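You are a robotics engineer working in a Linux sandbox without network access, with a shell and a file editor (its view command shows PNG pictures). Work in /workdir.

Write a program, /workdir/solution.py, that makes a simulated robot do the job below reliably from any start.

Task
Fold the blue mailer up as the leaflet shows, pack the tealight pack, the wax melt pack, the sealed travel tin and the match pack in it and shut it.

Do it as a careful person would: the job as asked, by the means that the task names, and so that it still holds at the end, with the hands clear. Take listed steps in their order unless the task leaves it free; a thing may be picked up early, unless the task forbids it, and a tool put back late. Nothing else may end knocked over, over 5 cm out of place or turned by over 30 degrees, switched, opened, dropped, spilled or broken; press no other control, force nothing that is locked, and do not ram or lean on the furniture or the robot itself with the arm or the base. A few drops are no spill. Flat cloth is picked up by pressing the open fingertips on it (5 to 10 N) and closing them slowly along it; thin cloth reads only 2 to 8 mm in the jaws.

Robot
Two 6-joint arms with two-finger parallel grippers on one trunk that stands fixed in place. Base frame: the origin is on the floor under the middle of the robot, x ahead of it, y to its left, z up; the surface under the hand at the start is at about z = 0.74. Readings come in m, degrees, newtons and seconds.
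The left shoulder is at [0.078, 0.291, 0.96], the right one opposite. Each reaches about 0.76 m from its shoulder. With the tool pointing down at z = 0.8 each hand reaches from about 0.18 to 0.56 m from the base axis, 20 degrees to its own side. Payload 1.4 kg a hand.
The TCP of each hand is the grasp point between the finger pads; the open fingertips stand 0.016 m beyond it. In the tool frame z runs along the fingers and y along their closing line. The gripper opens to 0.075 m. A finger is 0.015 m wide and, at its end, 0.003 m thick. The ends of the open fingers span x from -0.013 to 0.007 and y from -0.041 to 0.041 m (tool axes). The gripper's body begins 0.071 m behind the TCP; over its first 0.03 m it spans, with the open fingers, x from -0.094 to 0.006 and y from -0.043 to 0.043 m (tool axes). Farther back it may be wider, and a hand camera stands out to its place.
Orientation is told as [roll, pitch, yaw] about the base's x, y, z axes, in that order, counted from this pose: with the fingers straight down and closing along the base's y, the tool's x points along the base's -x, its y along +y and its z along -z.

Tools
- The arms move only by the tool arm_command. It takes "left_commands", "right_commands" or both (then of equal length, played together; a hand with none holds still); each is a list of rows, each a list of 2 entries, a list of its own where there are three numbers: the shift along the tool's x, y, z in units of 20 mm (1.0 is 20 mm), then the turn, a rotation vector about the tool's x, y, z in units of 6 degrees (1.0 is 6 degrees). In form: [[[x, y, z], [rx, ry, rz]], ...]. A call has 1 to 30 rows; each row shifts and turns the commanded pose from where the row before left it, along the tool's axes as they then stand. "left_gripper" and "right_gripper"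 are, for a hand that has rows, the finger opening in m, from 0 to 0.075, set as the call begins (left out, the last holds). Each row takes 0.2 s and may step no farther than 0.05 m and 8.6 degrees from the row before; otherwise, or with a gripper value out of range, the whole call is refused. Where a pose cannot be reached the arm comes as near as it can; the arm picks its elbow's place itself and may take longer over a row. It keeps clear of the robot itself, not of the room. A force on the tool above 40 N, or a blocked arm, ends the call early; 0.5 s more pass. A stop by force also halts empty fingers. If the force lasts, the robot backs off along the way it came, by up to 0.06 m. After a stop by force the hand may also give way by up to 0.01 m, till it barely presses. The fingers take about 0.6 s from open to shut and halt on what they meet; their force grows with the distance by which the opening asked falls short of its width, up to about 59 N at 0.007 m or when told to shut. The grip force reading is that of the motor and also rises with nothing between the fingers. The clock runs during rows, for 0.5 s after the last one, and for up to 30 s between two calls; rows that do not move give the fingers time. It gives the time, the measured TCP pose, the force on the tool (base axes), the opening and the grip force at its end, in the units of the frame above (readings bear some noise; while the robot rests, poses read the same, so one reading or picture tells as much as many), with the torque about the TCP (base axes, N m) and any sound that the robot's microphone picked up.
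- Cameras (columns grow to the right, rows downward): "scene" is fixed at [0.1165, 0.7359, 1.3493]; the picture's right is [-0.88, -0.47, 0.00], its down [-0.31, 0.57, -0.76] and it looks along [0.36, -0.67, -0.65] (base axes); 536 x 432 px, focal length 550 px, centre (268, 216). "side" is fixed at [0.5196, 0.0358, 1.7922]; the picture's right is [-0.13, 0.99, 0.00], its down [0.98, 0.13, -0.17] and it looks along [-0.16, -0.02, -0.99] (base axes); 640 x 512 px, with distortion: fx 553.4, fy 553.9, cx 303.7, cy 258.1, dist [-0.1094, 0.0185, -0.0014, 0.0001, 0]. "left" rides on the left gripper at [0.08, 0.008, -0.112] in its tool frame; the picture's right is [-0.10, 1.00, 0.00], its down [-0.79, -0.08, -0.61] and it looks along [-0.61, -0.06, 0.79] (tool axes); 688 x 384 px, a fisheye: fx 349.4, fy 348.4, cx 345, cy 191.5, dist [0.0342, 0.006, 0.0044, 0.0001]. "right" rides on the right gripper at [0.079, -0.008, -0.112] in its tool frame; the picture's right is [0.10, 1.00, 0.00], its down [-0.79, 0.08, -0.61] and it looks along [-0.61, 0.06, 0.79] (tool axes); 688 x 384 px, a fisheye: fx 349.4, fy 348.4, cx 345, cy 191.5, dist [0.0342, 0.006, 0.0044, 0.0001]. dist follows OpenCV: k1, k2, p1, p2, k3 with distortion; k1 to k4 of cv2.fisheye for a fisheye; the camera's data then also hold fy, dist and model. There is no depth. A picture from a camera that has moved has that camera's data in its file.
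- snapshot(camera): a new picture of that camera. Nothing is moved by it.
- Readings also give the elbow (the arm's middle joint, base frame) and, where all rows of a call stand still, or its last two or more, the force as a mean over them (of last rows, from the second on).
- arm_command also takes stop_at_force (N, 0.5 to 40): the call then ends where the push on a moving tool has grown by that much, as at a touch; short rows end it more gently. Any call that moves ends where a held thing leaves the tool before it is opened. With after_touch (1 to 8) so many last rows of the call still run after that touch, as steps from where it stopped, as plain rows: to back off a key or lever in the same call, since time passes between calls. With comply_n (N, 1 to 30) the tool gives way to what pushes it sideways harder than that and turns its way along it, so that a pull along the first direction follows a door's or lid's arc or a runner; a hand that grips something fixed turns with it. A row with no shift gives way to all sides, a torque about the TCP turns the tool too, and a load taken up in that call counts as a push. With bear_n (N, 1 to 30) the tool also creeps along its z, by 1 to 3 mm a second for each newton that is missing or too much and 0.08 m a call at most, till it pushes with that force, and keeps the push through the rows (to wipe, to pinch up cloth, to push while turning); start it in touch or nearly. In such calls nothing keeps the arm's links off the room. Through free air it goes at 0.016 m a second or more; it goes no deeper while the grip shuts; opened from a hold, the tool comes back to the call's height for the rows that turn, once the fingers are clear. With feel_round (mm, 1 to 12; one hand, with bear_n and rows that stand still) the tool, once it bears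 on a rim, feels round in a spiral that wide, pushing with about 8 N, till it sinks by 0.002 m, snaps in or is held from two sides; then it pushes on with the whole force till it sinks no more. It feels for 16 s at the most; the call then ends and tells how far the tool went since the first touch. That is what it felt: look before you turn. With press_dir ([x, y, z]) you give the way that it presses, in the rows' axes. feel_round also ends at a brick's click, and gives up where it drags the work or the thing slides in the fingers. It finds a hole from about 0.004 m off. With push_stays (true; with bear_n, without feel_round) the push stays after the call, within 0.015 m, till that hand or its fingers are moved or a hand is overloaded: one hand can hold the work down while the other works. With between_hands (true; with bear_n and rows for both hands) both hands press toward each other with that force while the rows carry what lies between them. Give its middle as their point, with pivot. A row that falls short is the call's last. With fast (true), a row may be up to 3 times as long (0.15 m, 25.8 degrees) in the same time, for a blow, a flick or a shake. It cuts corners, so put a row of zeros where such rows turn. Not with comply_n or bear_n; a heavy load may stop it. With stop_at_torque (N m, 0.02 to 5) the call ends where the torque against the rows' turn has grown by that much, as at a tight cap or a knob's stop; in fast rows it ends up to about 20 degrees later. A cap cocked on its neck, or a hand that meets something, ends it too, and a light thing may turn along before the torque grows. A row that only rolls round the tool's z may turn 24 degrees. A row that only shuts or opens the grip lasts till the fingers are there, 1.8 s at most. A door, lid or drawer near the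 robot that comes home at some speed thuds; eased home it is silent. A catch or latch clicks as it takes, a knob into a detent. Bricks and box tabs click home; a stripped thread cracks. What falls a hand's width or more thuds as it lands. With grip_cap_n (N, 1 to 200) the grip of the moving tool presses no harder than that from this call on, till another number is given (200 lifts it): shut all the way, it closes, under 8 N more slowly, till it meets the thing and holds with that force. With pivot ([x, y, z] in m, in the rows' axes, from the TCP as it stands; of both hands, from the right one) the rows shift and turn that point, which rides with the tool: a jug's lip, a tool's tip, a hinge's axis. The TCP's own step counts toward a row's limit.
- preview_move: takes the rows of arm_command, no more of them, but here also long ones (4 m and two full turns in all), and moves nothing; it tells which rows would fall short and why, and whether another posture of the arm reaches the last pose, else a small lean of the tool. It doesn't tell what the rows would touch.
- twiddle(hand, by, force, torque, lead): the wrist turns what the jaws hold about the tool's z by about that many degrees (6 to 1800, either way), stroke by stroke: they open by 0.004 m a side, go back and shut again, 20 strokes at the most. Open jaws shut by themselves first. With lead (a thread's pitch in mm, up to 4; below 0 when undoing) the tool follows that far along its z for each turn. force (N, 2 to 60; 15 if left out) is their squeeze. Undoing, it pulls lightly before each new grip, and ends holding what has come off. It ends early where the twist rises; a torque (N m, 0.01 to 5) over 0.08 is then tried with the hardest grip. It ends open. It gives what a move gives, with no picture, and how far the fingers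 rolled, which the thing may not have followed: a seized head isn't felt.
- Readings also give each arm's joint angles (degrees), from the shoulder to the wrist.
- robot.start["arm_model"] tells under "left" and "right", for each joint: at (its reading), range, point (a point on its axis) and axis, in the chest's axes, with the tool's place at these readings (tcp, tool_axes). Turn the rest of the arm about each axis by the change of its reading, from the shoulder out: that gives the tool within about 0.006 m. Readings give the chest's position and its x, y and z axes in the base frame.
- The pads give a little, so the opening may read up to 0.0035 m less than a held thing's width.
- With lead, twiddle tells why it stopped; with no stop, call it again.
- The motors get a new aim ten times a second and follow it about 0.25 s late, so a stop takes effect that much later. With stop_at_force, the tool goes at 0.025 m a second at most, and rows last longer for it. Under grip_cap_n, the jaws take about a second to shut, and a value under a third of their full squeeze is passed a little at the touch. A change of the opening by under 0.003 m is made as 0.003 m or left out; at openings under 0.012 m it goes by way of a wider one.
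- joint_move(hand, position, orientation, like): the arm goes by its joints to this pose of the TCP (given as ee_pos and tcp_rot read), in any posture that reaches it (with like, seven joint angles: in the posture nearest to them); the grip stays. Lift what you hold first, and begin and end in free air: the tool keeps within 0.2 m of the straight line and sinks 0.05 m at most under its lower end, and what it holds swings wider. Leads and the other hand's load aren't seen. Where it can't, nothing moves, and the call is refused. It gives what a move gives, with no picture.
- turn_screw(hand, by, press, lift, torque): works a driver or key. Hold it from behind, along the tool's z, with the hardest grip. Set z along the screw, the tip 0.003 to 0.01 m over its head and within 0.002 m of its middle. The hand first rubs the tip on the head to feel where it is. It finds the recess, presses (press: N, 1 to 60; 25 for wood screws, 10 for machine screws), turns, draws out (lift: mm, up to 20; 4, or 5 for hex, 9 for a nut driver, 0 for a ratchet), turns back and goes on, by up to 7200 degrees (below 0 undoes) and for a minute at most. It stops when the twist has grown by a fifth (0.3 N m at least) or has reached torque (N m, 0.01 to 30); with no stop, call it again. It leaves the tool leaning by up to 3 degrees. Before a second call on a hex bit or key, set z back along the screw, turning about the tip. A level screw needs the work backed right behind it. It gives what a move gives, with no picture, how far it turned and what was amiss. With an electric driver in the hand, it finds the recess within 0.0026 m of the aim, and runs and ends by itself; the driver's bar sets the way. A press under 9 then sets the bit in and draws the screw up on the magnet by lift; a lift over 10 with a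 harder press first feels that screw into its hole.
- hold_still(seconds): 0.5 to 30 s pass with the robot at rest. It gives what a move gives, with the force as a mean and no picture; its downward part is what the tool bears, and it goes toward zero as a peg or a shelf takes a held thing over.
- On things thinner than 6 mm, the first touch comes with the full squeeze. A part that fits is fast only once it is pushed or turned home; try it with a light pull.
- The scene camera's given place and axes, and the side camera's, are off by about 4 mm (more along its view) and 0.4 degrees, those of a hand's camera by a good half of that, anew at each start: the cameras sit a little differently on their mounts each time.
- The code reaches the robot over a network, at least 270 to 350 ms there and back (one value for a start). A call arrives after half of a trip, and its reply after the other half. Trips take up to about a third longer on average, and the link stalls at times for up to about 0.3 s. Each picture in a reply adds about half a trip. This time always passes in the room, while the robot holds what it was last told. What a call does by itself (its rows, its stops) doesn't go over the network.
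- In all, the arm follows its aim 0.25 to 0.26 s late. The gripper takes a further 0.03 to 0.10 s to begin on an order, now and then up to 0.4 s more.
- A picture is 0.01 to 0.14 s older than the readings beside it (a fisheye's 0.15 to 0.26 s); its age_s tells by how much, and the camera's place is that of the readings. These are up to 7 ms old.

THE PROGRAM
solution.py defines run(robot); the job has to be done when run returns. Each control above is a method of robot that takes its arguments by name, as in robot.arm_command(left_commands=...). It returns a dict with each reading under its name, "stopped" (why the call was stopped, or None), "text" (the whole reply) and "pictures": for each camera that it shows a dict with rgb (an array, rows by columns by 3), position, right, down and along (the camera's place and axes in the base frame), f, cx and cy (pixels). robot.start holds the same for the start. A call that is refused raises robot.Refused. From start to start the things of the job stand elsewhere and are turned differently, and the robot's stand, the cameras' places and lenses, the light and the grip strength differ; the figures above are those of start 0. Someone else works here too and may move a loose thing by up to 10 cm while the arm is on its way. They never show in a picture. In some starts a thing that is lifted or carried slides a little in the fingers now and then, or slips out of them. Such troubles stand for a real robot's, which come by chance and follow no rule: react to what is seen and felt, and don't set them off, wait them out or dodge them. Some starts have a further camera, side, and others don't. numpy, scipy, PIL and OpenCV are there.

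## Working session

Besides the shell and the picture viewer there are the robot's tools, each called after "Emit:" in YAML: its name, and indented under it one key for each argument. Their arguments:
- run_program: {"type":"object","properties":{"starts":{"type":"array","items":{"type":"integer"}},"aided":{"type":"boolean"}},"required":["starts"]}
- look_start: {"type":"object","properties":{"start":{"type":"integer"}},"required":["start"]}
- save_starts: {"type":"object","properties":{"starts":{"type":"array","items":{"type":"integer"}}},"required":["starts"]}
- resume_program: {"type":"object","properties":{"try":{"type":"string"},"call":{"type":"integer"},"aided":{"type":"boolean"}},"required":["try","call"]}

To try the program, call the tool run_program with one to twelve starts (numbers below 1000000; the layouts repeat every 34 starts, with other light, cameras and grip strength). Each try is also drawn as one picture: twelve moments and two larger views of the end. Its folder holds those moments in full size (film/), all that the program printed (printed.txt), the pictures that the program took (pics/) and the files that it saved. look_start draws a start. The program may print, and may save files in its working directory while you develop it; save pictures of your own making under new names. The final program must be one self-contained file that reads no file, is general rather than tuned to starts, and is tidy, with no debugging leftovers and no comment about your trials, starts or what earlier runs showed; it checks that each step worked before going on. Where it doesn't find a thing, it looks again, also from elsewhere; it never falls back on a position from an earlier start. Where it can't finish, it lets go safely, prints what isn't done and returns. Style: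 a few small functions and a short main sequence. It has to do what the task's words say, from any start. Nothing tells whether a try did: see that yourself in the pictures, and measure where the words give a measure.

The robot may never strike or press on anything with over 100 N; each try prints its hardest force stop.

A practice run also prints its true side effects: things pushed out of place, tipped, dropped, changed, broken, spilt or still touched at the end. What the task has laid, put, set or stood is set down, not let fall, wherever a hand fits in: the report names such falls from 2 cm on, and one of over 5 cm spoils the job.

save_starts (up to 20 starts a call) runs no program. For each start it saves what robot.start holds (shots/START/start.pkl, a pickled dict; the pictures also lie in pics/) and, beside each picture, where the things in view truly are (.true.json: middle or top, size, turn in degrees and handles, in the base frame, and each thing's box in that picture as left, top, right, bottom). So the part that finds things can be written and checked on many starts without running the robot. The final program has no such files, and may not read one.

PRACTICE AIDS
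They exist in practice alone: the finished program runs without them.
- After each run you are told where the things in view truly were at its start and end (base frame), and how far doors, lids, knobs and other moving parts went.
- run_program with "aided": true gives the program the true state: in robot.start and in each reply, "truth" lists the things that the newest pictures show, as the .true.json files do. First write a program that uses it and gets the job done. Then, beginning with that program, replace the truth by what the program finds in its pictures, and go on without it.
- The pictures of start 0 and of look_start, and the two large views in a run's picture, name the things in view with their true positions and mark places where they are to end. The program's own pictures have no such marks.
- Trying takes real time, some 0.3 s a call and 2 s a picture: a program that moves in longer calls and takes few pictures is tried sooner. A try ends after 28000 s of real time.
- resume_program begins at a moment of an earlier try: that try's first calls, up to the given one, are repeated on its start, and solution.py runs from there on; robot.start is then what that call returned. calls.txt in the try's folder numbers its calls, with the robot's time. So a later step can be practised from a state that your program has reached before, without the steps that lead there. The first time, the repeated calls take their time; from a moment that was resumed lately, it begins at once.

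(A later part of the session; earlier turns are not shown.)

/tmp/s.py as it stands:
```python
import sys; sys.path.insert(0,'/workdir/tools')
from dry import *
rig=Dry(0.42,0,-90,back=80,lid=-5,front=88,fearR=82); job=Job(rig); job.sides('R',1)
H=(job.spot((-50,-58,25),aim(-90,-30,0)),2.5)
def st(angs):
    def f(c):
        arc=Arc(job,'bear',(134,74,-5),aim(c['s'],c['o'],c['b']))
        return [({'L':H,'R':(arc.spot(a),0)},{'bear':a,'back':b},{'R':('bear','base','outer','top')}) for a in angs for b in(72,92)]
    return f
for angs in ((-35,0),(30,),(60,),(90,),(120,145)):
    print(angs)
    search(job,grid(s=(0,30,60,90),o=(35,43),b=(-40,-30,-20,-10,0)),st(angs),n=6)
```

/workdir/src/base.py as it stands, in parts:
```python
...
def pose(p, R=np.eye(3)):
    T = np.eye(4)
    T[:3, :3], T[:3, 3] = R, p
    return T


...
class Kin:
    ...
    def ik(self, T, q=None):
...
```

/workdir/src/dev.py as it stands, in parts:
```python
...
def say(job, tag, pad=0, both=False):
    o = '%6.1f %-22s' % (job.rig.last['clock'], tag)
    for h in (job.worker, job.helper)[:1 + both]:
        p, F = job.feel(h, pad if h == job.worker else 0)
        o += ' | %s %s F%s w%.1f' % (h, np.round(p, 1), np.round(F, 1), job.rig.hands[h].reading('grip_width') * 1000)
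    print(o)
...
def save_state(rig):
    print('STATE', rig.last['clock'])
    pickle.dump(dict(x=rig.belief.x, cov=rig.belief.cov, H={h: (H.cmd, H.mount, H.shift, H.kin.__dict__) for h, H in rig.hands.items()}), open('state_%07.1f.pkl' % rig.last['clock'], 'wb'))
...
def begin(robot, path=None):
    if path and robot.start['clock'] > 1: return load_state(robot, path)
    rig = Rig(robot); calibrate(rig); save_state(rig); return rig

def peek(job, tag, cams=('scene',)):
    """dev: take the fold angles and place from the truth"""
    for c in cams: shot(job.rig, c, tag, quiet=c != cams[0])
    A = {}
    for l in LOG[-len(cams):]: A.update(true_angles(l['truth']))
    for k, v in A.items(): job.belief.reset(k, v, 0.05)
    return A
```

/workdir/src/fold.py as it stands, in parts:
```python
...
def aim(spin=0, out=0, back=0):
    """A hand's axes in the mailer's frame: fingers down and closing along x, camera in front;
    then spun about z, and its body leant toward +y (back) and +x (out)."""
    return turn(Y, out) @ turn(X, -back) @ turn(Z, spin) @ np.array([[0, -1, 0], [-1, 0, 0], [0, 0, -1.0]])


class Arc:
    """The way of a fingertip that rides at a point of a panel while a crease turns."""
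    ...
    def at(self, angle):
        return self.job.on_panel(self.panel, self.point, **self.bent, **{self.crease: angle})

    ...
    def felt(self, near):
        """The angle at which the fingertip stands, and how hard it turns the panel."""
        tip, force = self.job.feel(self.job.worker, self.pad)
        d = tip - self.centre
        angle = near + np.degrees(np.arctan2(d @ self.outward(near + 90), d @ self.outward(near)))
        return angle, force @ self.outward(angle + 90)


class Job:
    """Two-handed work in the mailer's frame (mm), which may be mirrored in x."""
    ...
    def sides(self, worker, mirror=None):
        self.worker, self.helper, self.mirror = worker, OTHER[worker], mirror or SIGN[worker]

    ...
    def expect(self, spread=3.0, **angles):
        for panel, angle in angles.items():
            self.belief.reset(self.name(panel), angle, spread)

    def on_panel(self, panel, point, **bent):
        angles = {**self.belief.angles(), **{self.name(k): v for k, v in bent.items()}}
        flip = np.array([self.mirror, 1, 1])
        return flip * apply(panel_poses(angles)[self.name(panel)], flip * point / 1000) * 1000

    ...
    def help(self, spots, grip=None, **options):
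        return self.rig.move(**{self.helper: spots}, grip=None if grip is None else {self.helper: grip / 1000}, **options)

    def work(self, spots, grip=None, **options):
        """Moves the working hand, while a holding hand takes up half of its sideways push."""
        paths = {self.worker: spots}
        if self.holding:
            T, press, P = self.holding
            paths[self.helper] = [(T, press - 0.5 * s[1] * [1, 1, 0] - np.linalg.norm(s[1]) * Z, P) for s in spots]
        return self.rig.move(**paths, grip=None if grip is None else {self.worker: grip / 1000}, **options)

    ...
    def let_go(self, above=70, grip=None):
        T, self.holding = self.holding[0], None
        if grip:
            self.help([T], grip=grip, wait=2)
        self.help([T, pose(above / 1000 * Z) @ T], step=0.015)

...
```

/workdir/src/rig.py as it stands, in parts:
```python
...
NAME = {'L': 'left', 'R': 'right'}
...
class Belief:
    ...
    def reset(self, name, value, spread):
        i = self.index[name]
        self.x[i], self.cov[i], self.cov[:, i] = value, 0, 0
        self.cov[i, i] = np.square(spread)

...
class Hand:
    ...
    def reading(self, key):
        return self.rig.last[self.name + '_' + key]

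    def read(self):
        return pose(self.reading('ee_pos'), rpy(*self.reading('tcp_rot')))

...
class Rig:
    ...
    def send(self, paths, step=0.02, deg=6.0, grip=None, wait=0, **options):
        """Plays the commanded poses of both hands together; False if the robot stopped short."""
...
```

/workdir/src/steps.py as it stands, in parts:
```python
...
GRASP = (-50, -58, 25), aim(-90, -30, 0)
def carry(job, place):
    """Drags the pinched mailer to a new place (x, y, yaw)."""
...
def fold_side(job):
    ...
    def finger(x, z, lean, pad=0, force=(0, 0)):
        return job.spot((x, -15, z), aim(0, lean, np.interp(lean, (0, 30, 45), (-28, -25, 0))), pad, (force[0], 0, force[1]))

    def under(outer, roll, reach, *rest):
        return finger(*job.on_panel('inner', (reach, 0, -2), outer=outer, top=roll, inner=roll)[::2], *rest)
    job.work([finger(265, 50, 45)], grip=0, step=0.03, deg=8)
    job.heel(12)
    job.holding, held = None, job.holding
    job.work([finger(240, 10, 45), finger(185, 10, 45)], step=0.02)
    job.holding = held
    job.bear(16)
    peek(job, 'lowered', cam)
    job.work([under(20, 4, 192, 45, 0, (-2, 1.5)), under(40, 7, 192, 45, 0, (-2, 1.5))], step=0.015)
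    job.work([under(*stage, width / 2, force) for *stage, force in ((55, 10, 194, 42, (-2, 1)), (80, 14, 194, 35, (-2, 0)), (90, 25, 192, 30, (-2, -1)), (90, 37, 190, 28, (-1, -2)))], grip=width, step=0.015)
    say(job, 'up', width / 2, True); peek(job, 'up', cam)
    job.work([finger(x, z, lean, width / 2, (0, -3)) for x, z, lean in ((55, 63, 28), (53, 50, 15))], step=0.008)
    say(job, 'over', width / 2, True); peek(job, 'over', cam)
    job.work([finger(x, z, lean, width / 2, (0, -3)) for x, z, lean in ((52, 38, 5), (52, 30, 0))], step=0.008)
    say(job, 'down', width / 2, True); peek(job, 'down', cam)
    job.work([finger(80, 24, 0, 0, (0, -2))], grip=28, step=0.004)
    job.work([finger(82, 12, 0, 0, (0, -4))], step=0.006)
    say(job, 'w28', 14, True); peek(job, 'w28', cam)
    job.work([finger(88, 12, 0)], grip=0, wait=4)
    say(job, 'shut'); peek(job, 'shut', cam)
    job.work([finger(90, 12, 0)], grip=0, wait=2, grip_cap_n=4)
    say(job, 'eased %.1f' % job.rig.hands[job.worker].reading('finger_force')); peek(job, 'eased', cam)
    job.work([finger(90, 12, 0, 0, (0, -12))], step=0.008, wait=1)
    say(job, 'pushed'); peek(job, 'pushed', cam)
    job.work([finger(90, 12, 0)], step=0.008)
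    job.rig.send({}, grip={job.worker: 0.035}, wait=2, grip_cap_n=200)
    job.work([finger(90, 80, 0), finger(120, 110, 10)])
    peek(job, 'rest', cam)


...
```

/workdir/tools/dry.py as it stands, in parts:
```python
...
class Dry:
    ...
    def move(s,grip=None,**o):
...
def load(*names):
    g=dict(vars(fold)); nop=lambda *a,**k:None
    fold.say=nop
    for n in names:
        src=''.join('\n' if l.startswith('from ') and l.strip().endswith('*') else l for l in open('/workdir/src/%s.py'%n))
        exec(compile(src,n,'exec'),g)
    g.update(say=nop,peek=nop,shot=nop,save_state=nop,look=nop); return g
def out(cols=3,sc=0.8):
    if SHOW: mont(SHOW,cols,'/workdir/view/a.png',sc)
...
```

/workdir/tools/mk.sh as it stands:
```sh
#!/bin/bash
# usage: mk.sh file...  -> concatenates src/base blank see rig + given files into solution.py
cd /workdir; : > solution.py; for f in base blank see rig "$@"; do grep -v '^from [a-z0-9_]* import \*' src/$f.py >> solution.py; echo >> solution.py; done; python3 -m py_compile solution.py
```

```bash
cd /workdir; python3 - <<'E'
s=open('src/steps.py').read()
s=s.replace("job.work([finger(90, 12, 0)], grip=0, wait=2, grip_cap_n=4)","job.work([finger(90, 12, 0)], grip=9, wait=2)")
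s=s.replace("job.rig.send({}, grip={job.worker: 0.035}, wait=2, grip_cap_n=200)","job.rig.send({}, grip={job.worker: 0.035}, wait=2)")
s=s.replace("say(job, 'pushed'); peek(job, 'pushed', cam)\n    job.work([finger(90, 12, 0)], step","say(job, 'pushed %.1f' % job.rig.hands[job.worker].reading('finger_force')); peek(job, 'pushed', cam)\n    job.work([finger(90, 12, 0)], step")
for t in ('lowered','up','over','down','w28'): s=s.replace("; peek(job, '%s', cam)"%t,"")
s=s.replace("    peek(job, 'lowered', cam)\n","")
open('src/steps.py','w').write(s)
E
tools/mk.sh dev fold steps e1
```

```text
(no output)
```

Emit:
resume_program:
  try: "037_start14"
  call: 195
  aided: true

```text
start 14: the program ran to its end; ended at 372 s after 20 calls; force stops 0; side effects: sampler box front is still touched; picture: runs/041_start14/film.png
truly, at the start (base frame, m): blue mailer middle [0.435, -0.082, 0.741], turned 2.0 degrees; tealight pack middle [0.445, 0.307, 0.749], turned 145.0 degrees; blue mailer inside top [0.435, -0.078, 0.743], turned 2.0 degrees; wax melt pack middle [0.692, 0.286, 0.749], turned -147.0 degrees; sealed travel tin middle [0.583, -0.344, 0.75], turned 106.0 degrees; match pack middle [0.487, -0.296, 0.748], turned 131.0 degrees; blue votive cup middle [0.39, -0.51, 0.766], turned -90.0 degrees; green votive cup middle [0.39, -0.61, 0.766], turned -90.0 degrees; white votive cup middle [0.49, -0.51, 0.766], turned -90.0 degrees; red votive cup middle [0.49, -0.61, 0.766], turned -90.0 degrees; blue mailer left lid wing middle [0.325, 0.09, 0.741], turned to 0.0 degrees (shut 90.0, open 0.0); blue mailer left back ear middle [0.316, 0.001, 0.741], turned to 0.0 degrees (shut 90.0, open 0.0); blue mailer lid middle [0.429, 0.093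, 0.741], turned to -0.0 degrees (shut 90.0, open 0.0); blue mailer left inner wall middle [0.249, -0.089, 0.741], turned to -0.0 degrees (shut 90.0, open 0.0); blue mailer left wall top middle [0.281, -0.088, 0.741], turned to -0.0 degrees (shut 90.0, open 0.0); blue mailer tuck flap middle [0.426, 0.175, 0.741], turned to -0.0 degrees (shut 90.0, open 0.0)
truly, at the end (base frame, m): blue mailer middle [0.442, -0.001, 0.742], turned -90.0 degrees; tealight pack middle [0.445, 0.307, 0.749], turned 145.0 degrees; blue mailer inside top [0.446, -0.001, 0.743], turned -90.0 degrees; wax melt pack middle [0.692, 0.286, 0.749], turned -147.0 degrees; sealed travel tin middle [0.583, -0.344, 0.75], turned 106.0 degrees; match pack middle [0.56, -0.277, 0.748], turned 130.0 degrees; blue mailer front wall middle [0.383, -0.001, 0.77], turned to 90.1 degrees (shut 90.0, open 0.0); blue mailer right inner wall middle [0.441, -0.087, 0.772], turned to 98.9 degrees (shut 90.0, open 0.0); blue mailer right outer wall middle [0.441, -0.094, 0.771], turned to 89.6 degrees (shut 90.0, open 0.0); blue mailer right wall top middle [0.441, -0.091, 0.8], turned to 80.3 degrees (shut 90.0, open 0.0); blue mailer left wall top middle [0.442, 0.089, 0.8], turned to 76.6 degrees (shut 90.0, open 0.0); blue mailer left lid wing middle [0.508, 0.102, 0.858], turned to 0.0 degrees (shut 90.0, open 0.0); blue mailer left outer wall middle [0.442, 0.092, 0.771], turned to 89.7 degrees (shut 90.0, open 0.0); blue mailer left front ear middle [0.409, 0.089, 0.769], turned to 89.5 degrees (shut 90.0, open 0.0); blue mailer left inner wall middle [0.442, 0.085, 0.773], turned to 102.5 degrees (shut 90.0, open 0.0); blue mailer left back ear middle [0.475, 0.089, 0.77], turned to 89.5 degrees (shut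 90.0, open 0.0)
truly, parts that move: blue mailer left lid wing turns from 90 (shut) to 0 (open) degrees: 0 at the start, 0 to 0 on the way, 0 at the end; blue mailer left back ear turns from 90 (shut) to 0 (open) degrees: 0 at the start, 0 to 90 on the way, 89.5 at the end; blue mailer lid turns from 90 (shut) to 0 (open) degrees: -0 at the start, -5.3 to -0 on the way, -5.3 at the end; blue mailer left inner wall turns from 90 (shut) to 0 (open) degrees: -0 at the start, -0 to 109.8 on the way, 102.5 at the end; blue mailer left wall top turns from 90 (shut) to 0 (open) degrees: -0 at the start, -0 to 99.5 on the way, 76.6 at the end; blue mailer tuck flap turns from 90 (shut) to 0 (open) degrees: -0 at the start, -0 to -0 on the way, -0 at the end; blue mailer front wall turns from 90 (shut) to 0 (open) degrees: 90 at the start, 90 to 90.8 on the way, 90.1 at the end; blue mailer right inner wall turns from 90 (shut) to 0 (open) degrees: 98.9 at the start, 98.9 to 98.9 on the way, 98.9 at the end
 350.5 up                     | L [ 58.5 -13.5  77.3] F[-1.2  0.3 -2.2] w46.0 | R [-52.3 -60.3  26.2] F[  1.7   1.7 -19.6] w2.3
 352.5 over                   | L [ 54.8 -13.7  50.1] F[-0.3  0.2 -3.4] w46.0 | R [-51.8 -61.   25.9] F[  1.1   1.8 -20.2] w2.3
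 354.0 down                   | L [ 49.  -13.1  31.3] F[ 1.  -0.1 -2.5] w46.4 | R [-51.8 -61.   25.9] F[  1.1   1.8 -20.2] w2.3
 357.0 w28                    | L [ 67.2 -12.   19.2] F[-0.8  2.1 -8. ] w26.6 | R [-52.3 -63.2  24.6] F[  0.9   1.8 -20.7] w2.3
 358.9 shut                   | L [ 89.6 -11.3  19.8] F[-0.8  2.1 -4.4] w8.4
  #1 shut M[442  -1 742] y-90.0 t0 fearL=90 innerL=110 outerL=90 topL=70 bearL=90 front=90 innerR=99 outerR=90 topR=80 back=89
 361.2 eased 5.7              | L [ 89.9 -11.4  18.3] F[-0.4  1.2 -3.1] w10.3
  #2 eased M[442  -1 741] y-90.0 t0 fearL=90 outerL=90 innerL=109 topL=69 bearL=90 front=90 innerR=99 outerR=90 topR=80 back=89
 364.3 pushed 6.3             | L [ 87.7 -12.9  13.9] F[ -0.1   0.7 -12.7] w10.3
  #3 pushed M[442  -1 741] y-90.0 t0 fearL=90 outerL=90 innerL=109 topL=69 bearL=90 front=90 innerR=99 outerR=90 topR=80 back=89
  #4 rest M[442  -1 742] y-90.0 t0 front=90 innerR=99 outerR=90 topR=80 topL=76 outerL=90 fearL=90 innerL=103 bearL=90
STATE 371.0
```

```bash
cd /workdir; python3 - <<'E'
s=open('src/steps.py').read()
a=s.index("    job.work([finger(90, 12, 0)], grip=9, wait=2)")
b=s.index("    job.rig.send({}, grip={job.worker: 0.035}")
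s=s[:a]+'''    for w, down in ((7, 18), (7, 26), (8.5, 20)):
        job.work([finger(90, 16, 0)], grip=w, wait=1)
        say(job, 'eased %.1f' % job.rig.hands[job.worker].reading('finger_force')); peek(job, 'eased', cam)
        job.work([finger(90, 12, 0, 0, (0, -down))], step=0.008, wait=1)
        text = job.rig.last['text']
        say(job, 'pushed %.1f' % job.rig.hands[job.worker].reading('finger_force')); peek(job, 'pushed', cam)
        if 'click' in text:
            break
    job.work([finger(90, 12, 0)], step=0.008)
'''+s[b:]
open('src/steps.py','w').write(s)
E
tools/mk.sh dev fold steps e1
```

```text
(no output)
```

Emit:
resume_program:
  try: "037_start14"
  call: 195
  aided: true

```text
start 14: the program ran to its end; ended at 372 s after 20 calls; force stops 0; side effects: sampler box front is still touched; picture: runs/042_start14/film.png
truly, at the start (base frame, m): blue mailer middle [0.435, -0.082, 0.741], turned 2.0 degrees; tealight pack middle [0.445, 0.307, 0.749], turned 145.0 degrees; blue mailer inside top [0.435, -0.078, 0.743], turned 2.0 degrees; wax melt pack middle [0.692, 0.286, 0.749], turned -147.0 degrees; sealed travel tin middle [0.583, -0.344, 0.75], turned 106.0 degrees; match pack middle [0.487, -0.296, 0.748], turned 131.0 degrees; blue votive cup middle [0.39, -0.51, 0.766], turned -90.0 degrees; green votive cup middle [0.39, -0.61, 0.766], turned -90.0 degrees; white votive cup middle [0.49, -0.51, 0.766], turned -90.0 degrees; red votive cup middle [0.49, -0.61, 0.766], turned -90.0 degrees; blue mailer left lid wing middle [0.325, 0.09, 0.741], turned to 0.0 degrees (shut 90.0, open 0.0); blue mailer left back ear middle [0.316, 0.001, 0.741], turned to 0.0 degrees (shut 90.0, open 0.0); blue mailer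 lid middle [0.429, 0.093, 0.741], turned to -0.0 degrees (shut 90.0, open 0.0); blue mailer left inner wall middle [0.249, -0.089, 0.741], turned to -0.0 degrees (shut 90.0, open 0.0); blue mailer left wall top middle [0.281, -0.088, 0.741], turned to -0.0 degrees (shut 90.0, open 0.0); blue mailer tuck flap middle [0.426, 0.175, 0.741], turned to -0.0 degrees (shut 90.0, open 0.0)
truly, at the end (base frame, m): blue mailer middle [0.442, -0.001, 0.742], turned -90.0 degrees; tealight pack middle [0.445, 0.307, 0.749], turned 145.0 degrees; blue mailer inside top [0.446, -0.001, 0.743], turned -90.0 degrees; wax melt pack middle [0.692, 0.286, 0.749], turned -147.0 degrees; sealed travel tin middle [0.583, -0.344, 0.75], turned 106.0 degrees; match pack middle [0.56, -0.277, 0.748], turned 130.0 degrees; blue mailer front wall middle [0.383, -0.001, 0.77], turned to 90.1 degrees (shut 90.0, open 0.0); blue mailer right inner wall middle [0.441, -0.088, 0.772], turned to 98.9 degrees (shut 90.0, open 0.0); blue mailer right outer wall middle [0.441, -0.095, 0.771], turned to 89.6 degrees (shut 90.0, open 0.0); blue mailer right wall top middle [0.441, -0.091, 0.8], turned to 80.3 degrees (shut 90.0, open 0.0); blue mailer left wall top middle [0.442, 0.089, 0.8], turned to 80.2 degrees (shut 90.0, open 0.0); blue mailer left lid wing middle [0.508, 0.102, 0.858], turned to 0.0 degrees (shut 90.0, open 0.0); blue mailer left front ear middle [0.41, 0.089, 0.769], turned to 89.5 degrees (shut 90.0, open 0.0); blue mailer left outer wall middle [0.442, 0.092, 0.771], turned to 89.6 degrees (shut 90.0, open 0.0); blue mailer left inner wall middle [0.442, 0.085, 0.772], turned to 99.0 degrees (shut 90.0, open 0.0); blue mailer left back ear middle [0.476, 0.089, 0.769],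 turned to 89.5 degrees (shut 90.0, open 0.0)
truly, parts that move: blue mailer left lid wing turns from 90 (shut) to 0 (open) degrees: 0 at the start, 0 to 0 on the way, 0 at the end; blue mailer left back ear turns from 90 (shut) to 0 (open) degrees: 0 at the start, 0 to 90 on the way, 89.5 at the end; blue mailer lid turns from 90 (shut) to 0 (open) degrees: -0 at the start, -5.3 to -0 on the way, -5.3 at the end; blue mailer left inner wall turns from 90 (shut) to 0 (open) degrees: -0 at the start, -0 to 110.5 on the way, 99 at the end; blue mailer left wall top turns from 90 (shut) to 0 (open) degrees: -0 at the start, -0 to 99.5 on the way, 80.2 at the end; blue mailer tuck flap turns from 90 (shut) to 0 (open) degrees: -0 at the start, -0 to -0 on the way, -0 at the end; blue mailer front wall turns from 90 (shut) to 0 (open) degrees: 90 at the start, 90 to 90.8 on the way, 90.1 at the end; blue mailer right inner wall turns from 90 (shut) to 0 (open) degrees: 98.9 at the start, 98.9 to 98.9 on the way, 98.9 at the end
 350.5 up                     | L [ 58.7 -13.9  77.3] F[-1.2  0.5 -2.4] w46.4 | R [-52.6 -60.4  26.1] F[  1.7   1.8 -19.6] w2.3
 352.5 over                   | L [ 53.9 -14.9  49.8] F[-0.2  0.6 -3.5] w46.4 | R [-51.9 -60.9  26. ] F[  1.1   1.8 -20.2] w2.3
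 353.9 down                   | L [ 48.  -13.9  31.4] F[ 1.   0.1 -2.7] w46.4 | R [-51.9 -60.9  26. ] F[  1.1   1.8 -20.2] w2.3
 356.7 w28                    | L [ 66.7 -12.7  19.1] F[-0.8  2.  -8. ] w26.6 | R [-52.9 -60.7  25.5] F[  1.1   1.8 -21.1] w2.3
 358.5 shut                   | L [ 89.7 -11.3  20.1] F[-0.8  2.1 -4.5] w8.4
  #1 shut M[442  -1 742] y-90.0 t0 fearL=90 innerL=110 outerL=90 topL=70 bearL=90 front=90 innerR=99 outerR=90 topR=80 back=89
 360.2 eased 12.9             | L [ 90.6 -10.9  20.3] F[-0.5  0.9 -2. ] w9.1
  #2 eased M[442  -1 741] y-90.0 t0 fearL=90 innerL=110 outerL=90 topL=70 bearL=90 front=90 innerR=99 outerR=90 topR=80 back=89
  !! 364.0 None ['heard: click, click']
 364.0 pushed 18.7            | L [ 88.7 -12.7  18.1] F[ -0.6   2.2 -21.7] w9.1
  #3 pushed M[442  -1 741] y-90.0 t0 fearL=90 innerL=100 outerL=90 topL=80 bearL=90 front=90 innerR=99 outerR=90 topR=80 back=89
  #4 rest M[442  -1 742] y-90.0 t0 front=90 innerR=99 outerR=90 topR=80 topL=80 fearL=90 outerL=90 innerL=99 bearL=90
STATE 371.6
```

```bash
cd /workdir; tail -2 runs/042_start14/calls.txt | cut -c1-200
python3 - <<'E'
s=open('src/steps.py').read()
a=s.index("    job.work([finger(80, 24, 0, 0, (0, -2))], grip=28")
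s=s.replace("job.work([finger(80, 24, 0, 0, (0, -2))], grip=28, step=0.004)\n    job.work([finger(82, 12, 0, 0, (0, -4))], step=0.006)","job.work([finger(79, 24, 0, 0, (0, -2))], grip=32, step=0.004)\n    job.work([finger(80, 14, 0, 0, (0, -4))], step=0.006)")
open('src/steps.py','w').write(s)
s=open('src/fold.py').read()
s=s.replace("""            paths[self.helper] = [(T, press - 0.5 * s[1] * [1, 1, 0] - np.linalg.norm(s[1]) * Z, P) for s in spots]
""","""            if press is None:
                paths[self.helper] = [(T, -force, point) for _, force, point in spots]
            else:
                paths[self.helper] = [(T, press - 0.5 * s[1] * [1, 1, 0] - np.linalg.norm(s[1]) * Z, P) for s in spots]
""")
open('src/fold.py','w').write(s)
E
cat > src/lid.py <<'E'
from steps import *

LEAN = 55


def clamp_lid(job):
    """The helping hand takes the lid and its flat wing from the side."""
    axes, point = aim(-90, -LEAN, 0), job.on_panel('lid', (-62, 182, 1))
    job.help([job.spot(point - 85 * axes[:, 2], axes)], grip=50, step=0.03, deg=8)
    job.help([job.spot(point, axes)], step=0.02)
    job.expect(lid=0)
    T, _, P = job.spot(job.on_panel('lid', (-62, 182, 1)), axes)
    job.help([T], grip=0, wait=3)
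    job.holding = T, None, P


def double_over(job, flap, point, axes, force, end, width=62):
    """Sweeps a flap of the lid round with the front finger and squeezes it onto the lid."""
    arc = Arc(job, flap, point, axes, pad=width / 2)
    job.work([arc.spot(-35, shift=-60 * axes[:, 2])], grip=width, step=0.03, deg=8)
    job.work([arc.spot(-35)], step=0.02)
    peek(job, 'ready', ('scene', NAME[job.worker]))
    for a, b in ((-20, 45), (60, 90), (105, 135)):
        job.work([arc.spot(angle, force * (angle > 0)) for angle in np.arange(a, b + 1, 15)], step=0.008)
        say(job, '%s %.0f T%.1f' % (flap, *arc.felt(b)), width / 2, True); peek(job, 'swept', ('scene', NAME[job.worker]))
    job.expect(**{flap: 135})
    spot = job.spot(arc.at(160) * (1, 0, 1) + (0, 58 - end / 2, 0), axes)
    job.work([spot], grip=end, wait=4)
    job.expect(**{flap: 170})
    say(job, 'squeezed', 0, True); peek(job, 'squeezed', ('scene', NAME[job.worker]))
    return arc, spot


def release(job, arc, flap):
    job.work([arc.spot(135)], grip=2 * arc.pad, wait=1)
    job.expect(**{flap: 100})
    job.work([arc.spot(a) for a in (110, 85)] + [arc.spot(85, shift=-70 * arc.axes[:, 2])], step=0.015)
    job.expect(**{flap: 92})
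    peek(job, 'rest', ('scene', NAME[job.worker]))


def fold_tuck(job):
    arc, _ = double_over(job, 'tuck', (35, 270, -2), aim(90, 50, 0), 4.5, 0)
    release(job, arc, 'tuck')


def fold_wings(job):
    arc, (T, _, P) = double_over(job, 'wing', (118, 182, -2), aim(90, LEAN, 0), 3.5, 0)
    job.help([job.holding[0]], grip=50, wait=2)
    job.help([job.holding[0] @ pose(-0.085 * Z)], step=0.02)
    job.sides(job.helper)
    job.holding = T, None, P
    arc, _ = double_over(job, 'wing', (118, 182, -2), aim(90, LEAN, 0), 3.5, 0)
    release(job, arc, 'wing')
E
cat > src/e1.py <<'E'
def run(robot):
    rig = begin(robot, '/workdir/runs/042_start14/state_00371.6.pkl'); job = Job(rig); job.sides('L')
    job.belief.reset('place', [0.436, 0.002, -np.pi / 2], 0.001)
    job.holding = job.spot(*GRASP, force=-12 * Z)
    stage(job)

def stage(job):
    job.let_go(70, grip=40)
    job.help([job.spot((-170, -40, 130), aim(-80, -40, 0))], step=0.03, deg=8)
    job.sides('R')
    job.belief.reset('place', [0.442, -0.001, -np.pi / 2], 0.001)
    clamp_lid(job); say(job, 'clamped', 0, True); peek(job, 'clamped', ('scene', 'left'))
    save_state(job.rig)
    fold_tuck(job); save_state(job.rig)
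    fold_wings(job); save_state(job.rig)
E
cat > /tmp/d.py <<'E'
import sys; sys.path.insert(0,'/workdir/tools')
from dry import *
g=load('steps','lid','e1')
BOX=dict(front=90,back=90,lid=-5,**{k+s:v for s in 'LR' for k,v in dict(fear=90,bear=90,outer=90,top=80,inner=99).items()})
rig=Dry(0.442,0,-90,**BOX); job=Job(rig); job.sides('L')
rig.on=False; job.holding=job.spot(*g['GRASP']); job.help([job.holding],grip=0); job.rig.move(L=job.spot((120,-15,110),aim(0,10,-27))); rig.on=True
rig.draw=set(map(int,sys.argv[1:]))
g['stage'](job); out()
E
python3 /tmp/d.py 11 12 20
```

```text
214 371.6 s arm_command
215 371.9 s snapshot
 3 stage:8 R innerR:f=7(@0) R topR:f=7(@0)
 4 stage:8 R innerR:f=7(@0) R topR:f=7(@0)
 5 stage:9 
 6 clamp_lid:9 L wingL:f=8(@0)
 7 clamp_lid:10 
 8 clamp_lid:13 L lid:f=0(@0) L tuck:f=0(@0) L wingL:f=0(@0)
 9 double_over:20 L lid:f=0(@0) L tuck:f=0(@0) L wingL:f=0(@0) R ik=-99(@0)
10 double_over:21 L lid:f=0(@0) L tuck:f=0(@0) L wingL:f=0(@0) R ik=-99(@0) R tuck:f=11(@0)
11 double_over:24 L lid:f=0(@0) L tuck:f=0(@0) L wingL:f=0(@0) R tuck:f=0(@1)
12 double_over:24 L lid:f=0(@0) L tuck:f=0(@0) L wingL:f=0(@0)
13 double_over:24 L lid:f=0(@0) L tuck:f=0(@0) L wingL:f=0(@0)
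14 double_over:28 L lid:f=0(@0) L tuck:f=0(@0) L wingL:f=0(@0) R lid:f=0(@0) R tuck:f=0(@0) R wingR:f=2(@0)
15 release:35 L lid:f=0(@0) L tuck:f=0(@0) L wingL:f=0(@0)
16 release:37 L lid:f=0(@0) L tuck:f=0(@0) L wingL:f=0(@0) R tuck:f=0(@0)
17 double_over:20 L lid:f=0(@0) L tuck:f=0(@0) L wingL:f=0(@0) R ik=13(@0)
18 double_over:21 L lid:f=0(@0) L tuck:f=0(@0) L wingL:f=0(@0) R wingR:f=11(@0)
19 double_over:24 L lid:f=0(@0) L tuck:f=0(@0) L wingL:f=0(@0) R wingR:f=0(@1)
20 double_over:24 L lid:f=0(@0) L tuck:f=0(@0) L wingL:f=0(@0) R tuck:f=12(@2)
21 double_over:24 L lid:f=0(@0) L tuck:f=0(@0) L wingL:f=0(@0) R tuck:f=0(@1)
22 double_over:28 L lid:f=0(@0) L tuck:f=0(@0) L wingL:f=0(@0) R lid:f=0(@0) R tuck:f=0(@0) R wingR:f=0(@0)
23 fold_wings:49 L tuck:f=0(@0)
24 fold_wings:50 L tuck:f=8(@0)
25 double_over:20 L ik=13(@0) R lid:f=0(@0) R tuck:f=0(@0) R wingR:f=0(@0)
26 double_over:21 L wingL:f=11(@0) R lid:f=0(@0) R tuck:f=0(@0) R wingR:f=0(@0)
27 double_over:24 L wingL:f=0(@1) R lid:f=0(@0) R tuck:f=0(@0) R wingR:f=0(@0)
28 double_over:24 L tuck:f=12(@2) R lid:f=0(@0) R tuck:f=0(@0) R wingR:f=0(@0)
29 double_over:24 L tuck:f=0(@1) R lid:f=0(@0) R tuck:f=0(@0) R wingR:f=0(@0)
30 double_over:28 L lid:f=0(@0) L tuck:f=0(@0) L wingL:f=0(@0) R lid:f=0(@0) R tuck:f=0(@0) R wingR:f=0(@0)
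31 release:35 L tuck:f=0(@0) R lid:f=0(@0) R tuck:f=0(@0) R wingR:f=0(@0)
32 release:37 L tuck:f=0(@0) L wingL:f=0(@0) R lid:f=0(@0) R tuck:f=0(@0) R wingR:f=0(@0)
```

View /workdir/view/a.png

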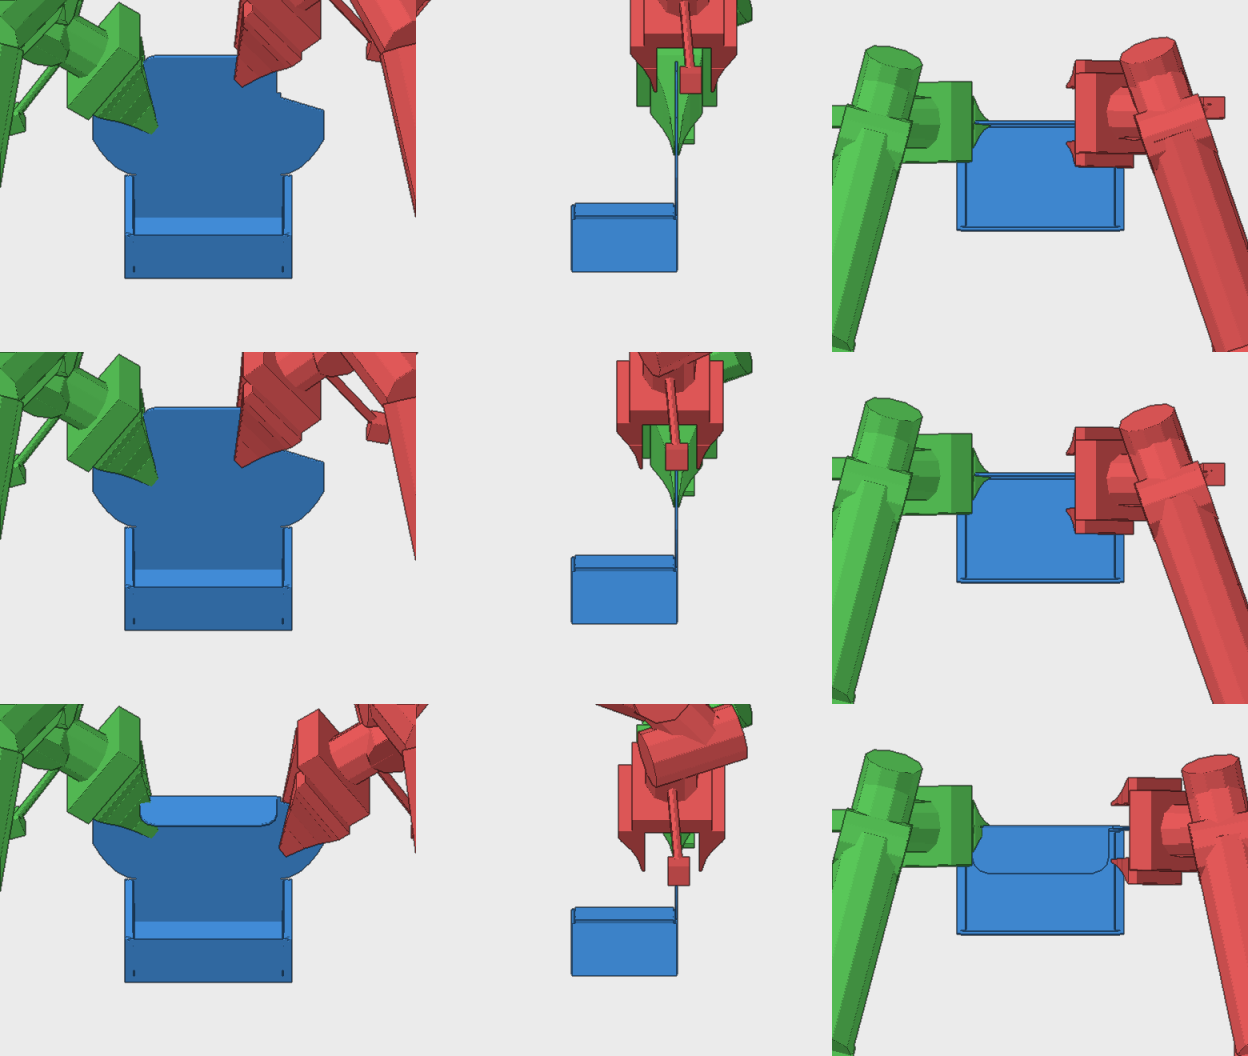

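```bash
cd /workdir; cat > /tmp/s.py <<'E'
import sys; sys.path.insert(0,'/workdir/tools')
from dry import *
BOX=dict(front=90,back=90,lid=0,**{k+s:v for s in 'LR' for k,v in dict(fear=90,bear=90,outer=90,top=80,inner=99).items()})
for x in (0.42,0.40):
  rig=Dry(x,0,-90,**BOX); job=Job(rig)
  for spin in (90,-90):
    for lean in (45,55,65,75,85):
        o=[]
        for h in 'RL':
          job.sides(h)
          for flap,pt in (('tuck',(40,270,-2)),('wing',(118,182,-2))):
            arc=Arc(job,flap,pt,aim(spin,lean,0),pad=31)
            o.append([round(KIN[h].ik(arc.spot(a,f,shift=-d*arc.axes[:,2])[0])[1]) for a,f,d in ((-25,0,50),(-25,0,0),(90,0,0),(160,0,0))])
        print(x,spin,lean,o)
print(np.degrees(KIN['R'].lo),np.degrees(KIN['R'].hi))
E
python3 /tmp/s.py
```

```text
0.42 90 45 [[2, 18, 40, 43], [21, 32, 45, 45], [1, 17, 39, 43], [20, 32, 45, 45]]
0.42 90 55 [[17, 31, 37, 37], [23, 34, 35, 36], [17, 31, 37, 37], [23, 34, 35, 36]]
0.42 90 65 [[24, 26, 27, 27], [23, 23, 25, 26], [24, 26, 27, 27], [23, 23, 25, 26]]
0.42 90 75 [[14, 17, 18, 17], [13, 13, 15, 17], [14, 17, 18, 17], [13, 13, 15, 17]]
0.42 90 85 [[4, 9, 10, 10], [-21, 3, 5, 9], [4, 9, 10, 10], [-21, 3, 5, 9]]
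0.42 -90 45 [[15, 9, 6, 7], [30, 23, 16, 9], [15, 9, 6, 7], [30, 23, 16, 9]]
0.42 -90 55 [[17, 8, 5, 6], [33, 25, 17, 8], [17, 8, 5, 6], [33, 25, 17, 8]]
0.42 -90 65 [[18, 4, 1, 2], [24, 23, 16, 5], [18, 4, 1, 2], [24, 23, 16, 5]]
0.42 -90 75 [[13, -7, -11, -9], [14, 13, 11, -5], [13, -7, -11, -9], [14, 13, 11, -5]]
0.42 -90 85 [[-7, -37, -40, -39], [-3, 3, -16, -36], [-7, -37, -40, -39], [-3, 3, -16, -36]]
0.4 90 45 [[12, 24, 43, 47], [25, 36, 45, 46], [12, 24, 43, 47], [25, 36, 45, 46]]
0.4 90 55 [[23, 36, 37, 37], [27, 34, 35, 36], [23, 36, 37, 37], [27, 34, 35, 36]]
0.4 90 65 [[24, 27, 28, 27], [23, 24, 25, 27], [24, 27, 28, 27], [23, 24, 25, 27]]
0.4 90 75 [[14, 17, 18, 18], [13, 13, 15, 17], [14, 17, 18, 18], [13, 13, 15, 17]]
0.4 90 85 [[5, 10, 11, 10], [-18, 3, 5, 9], [5, 10, 11, 10], [-18, 3, 5, 9]]
0.4 -90 45 [[15, 8, 5, 6], [30, 22, 15, 8], [15, 8, 5, 6], [30, 22, 15, 8]]
0.4 -90 55 [[17, 7, 4, 5], [33, 25, 16, 7], [17, 7, 4, 5], [33, 25, 16, 7]]
0.4 -90 65 [[17, 3, -1, 1], [24, 23, 16, 4], [17, 3, -1, 1], [24, 23, 15, 4]]
0.4 -90 75 [[13, -8, -13, -11], [15, 13, 10, -7], [13, -8, -13, -11], [15, 13, 10, -7]]
0.4 -90 85 [[-9, -38, -99, -40], [1, 3, -18, -37], [-9, -38, -99, -40], [1, 3, -18, -37]]
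[-148.  -88.    2.  -88.    2. -118.] [173. 118. 175.  88. 178. 118.]
```

```bash
cd /workdir; python3 - <<'E'
s=open('src/lid.py').read()
s=s.replace("LEAN = 55","LEAN = 66").replace("(-62, 182, 1)","(-64, 158, 1)").replace("(118, 182, -2)","(114, 162, -2)").replace("(35, 270, -2), aim(90, 50, 0)","(35, 270, -2), aim(90, 58, 0)")
s=s.replace("arc.spot(-35, shift=-60 * axes[:, 2])","arc.spot(-25, shift=(60, 0, 15))").replace("job.work([arc.spot(-35)], step=0.02)","job.work([arc.spot(-25)], step=0.02)").replace("(-20, 45)","(-15, 45)")
s=s.replace("arc.at(160) * (1, 0, 1)","arc.at(140) * (1, 0, 1)")
s=s.replace("        say(job, '%s %.0f T","        job.expect(**{flap: b})\n        say(job, '%s %.0f T").replace("    job.expect(**{flap: 135})\n","")
open('src/lid.py','w').write(s)
s=open('src/e1.py').read()
s=s.replace("    job.let_go(70, grip=40)","    carry(job, np.array([0.414, 0.002, -np.pi / 2]))\n    job.let_go(70, grip=40)").replace("[0.442, -0.001, -np.pi / 2]","[0.42, -0.001, -np.pi / 2]")
open('src/e1.py','w').write(s)
E
python3 /tmp/d.py 14 15 23 | sed 's/[LR] \(lid\|wing.\):f=0(@0)//g'
```

```text
 3 carry:89 R fearR:f=11(@13) R front:f=0(@8) R innerR:f=7(@13) R topR:f=7(@13)
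 4 stage:9 R innerR:f=7(@0) R topR:f=7(@0)
 5 stage:9 R innerR:f=7(@0) R topR:f=7(@0)
 6 stage:10 
 7 clamp_lid:9 L wingL:f=11(@0)
 8 clamp_lid:10 L wingL:rail=5(@0)
 9 clamp_lid:13  L tuck:f=10(@0)  L wingL:rail=5(@0)
10 double_over:20  L tuck:f=10(@0)  L wingL:rail=5(@0)
11 double_over:21  L tuck:f=10(@0)  L wingL:rail=5(@0) R tuck:f=6(@0)
12 double_over:24  L tuck:f=10(@0)  L wingL:rail=5(@0) R tuck:f=0(@1)
13 double_over:24  L tuck:f=9(@0)  L wingL:rail=5(@0) R tuck:f=0(@0)
14 double_over:24  L tuck:f=9(@0)  L wingL:rail=5(@0) R tuck:f=0(@0)
15 double_over:28  L tuck:f=4(@0)  L wingL:rail=5(@0)  R tuck:f=0(@0) R wingR:f=1(@0)
16 release:35  L tuck:f=0(@0)  L wingL:rail=5(@0)
17 release:37  L tuck:f=8(@0)  L wingL:rail=5(@0) R tuck:f=0(@0)
18 double_over:20  L tuck:f=9(@0)  L wingL:rail=5(@0) R wingR:f=12(@0)
19 double_over:21  L tuck:f=9(@0)  L wingL:rail=5(@0) R wingR:f=3(@0)
20 double_over:24  L tuck:f=9(@0)  L wingL:rail=5(@0) 
21 double_over:24  L tuck:f=9(@0)  L wingL:rail=5(@0) 
22 double_over:24  L tuck:f=9(@0)  L wingL:rail=5(@0) R tuck:f=5(@2) 
23 double_over:28  L tuck:f=9(@0)  L wingL:rail=5(@0)  R tuck:f=3(@0) 
24 fold_wings:49 L tuck:f=9(@0) L wingL:rail=5(@0)
25 fold_wings:50 
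26 double_over:20  R tuck:f=3(@0) 
27 double_over:21 L wingL:f=3(@0)  R tuck:f=3(@0) 
28 double_over:24   R tuck:f=3(@0) 
29 double_over:24   R tuck:f=3(@0) 
30 double_over:24 L tuck:f=5(@2)   R tuck:f=3(@0) 
31 double_over:28  L tuck:f=3(@0)   R tuck:f=3(@0) 
32 release:35 L tuck:f=5(@0)  R tuck:f=3(@0) 
33 release:37   R tuck:f=3(@0) 
```

View /workdir/view/a.png

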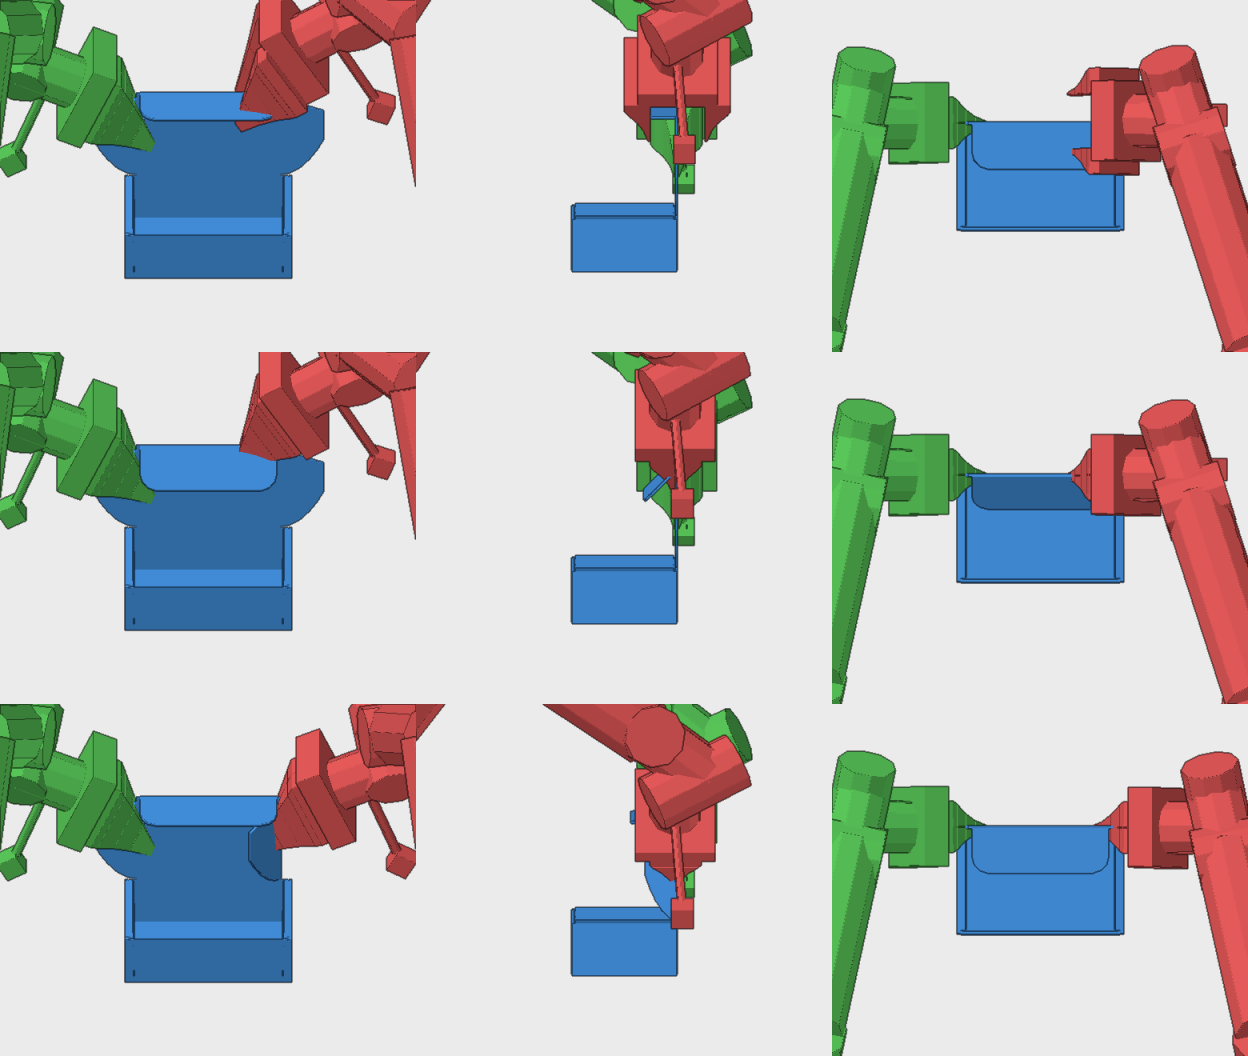

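```bash
cd /workdir; sed -i 's/arc.spot(-25/arc.spot(-38/g; s/arc.at(140) \* (1, 0, 1)/arc.at(132) * (1, 0, 1)/' src/lid.py; python3 /tmp/d.py | grep -E 'ik|cmdLR|body'; tools/mk.sh dev fold steps lid e1
```

```text
(no output)
```

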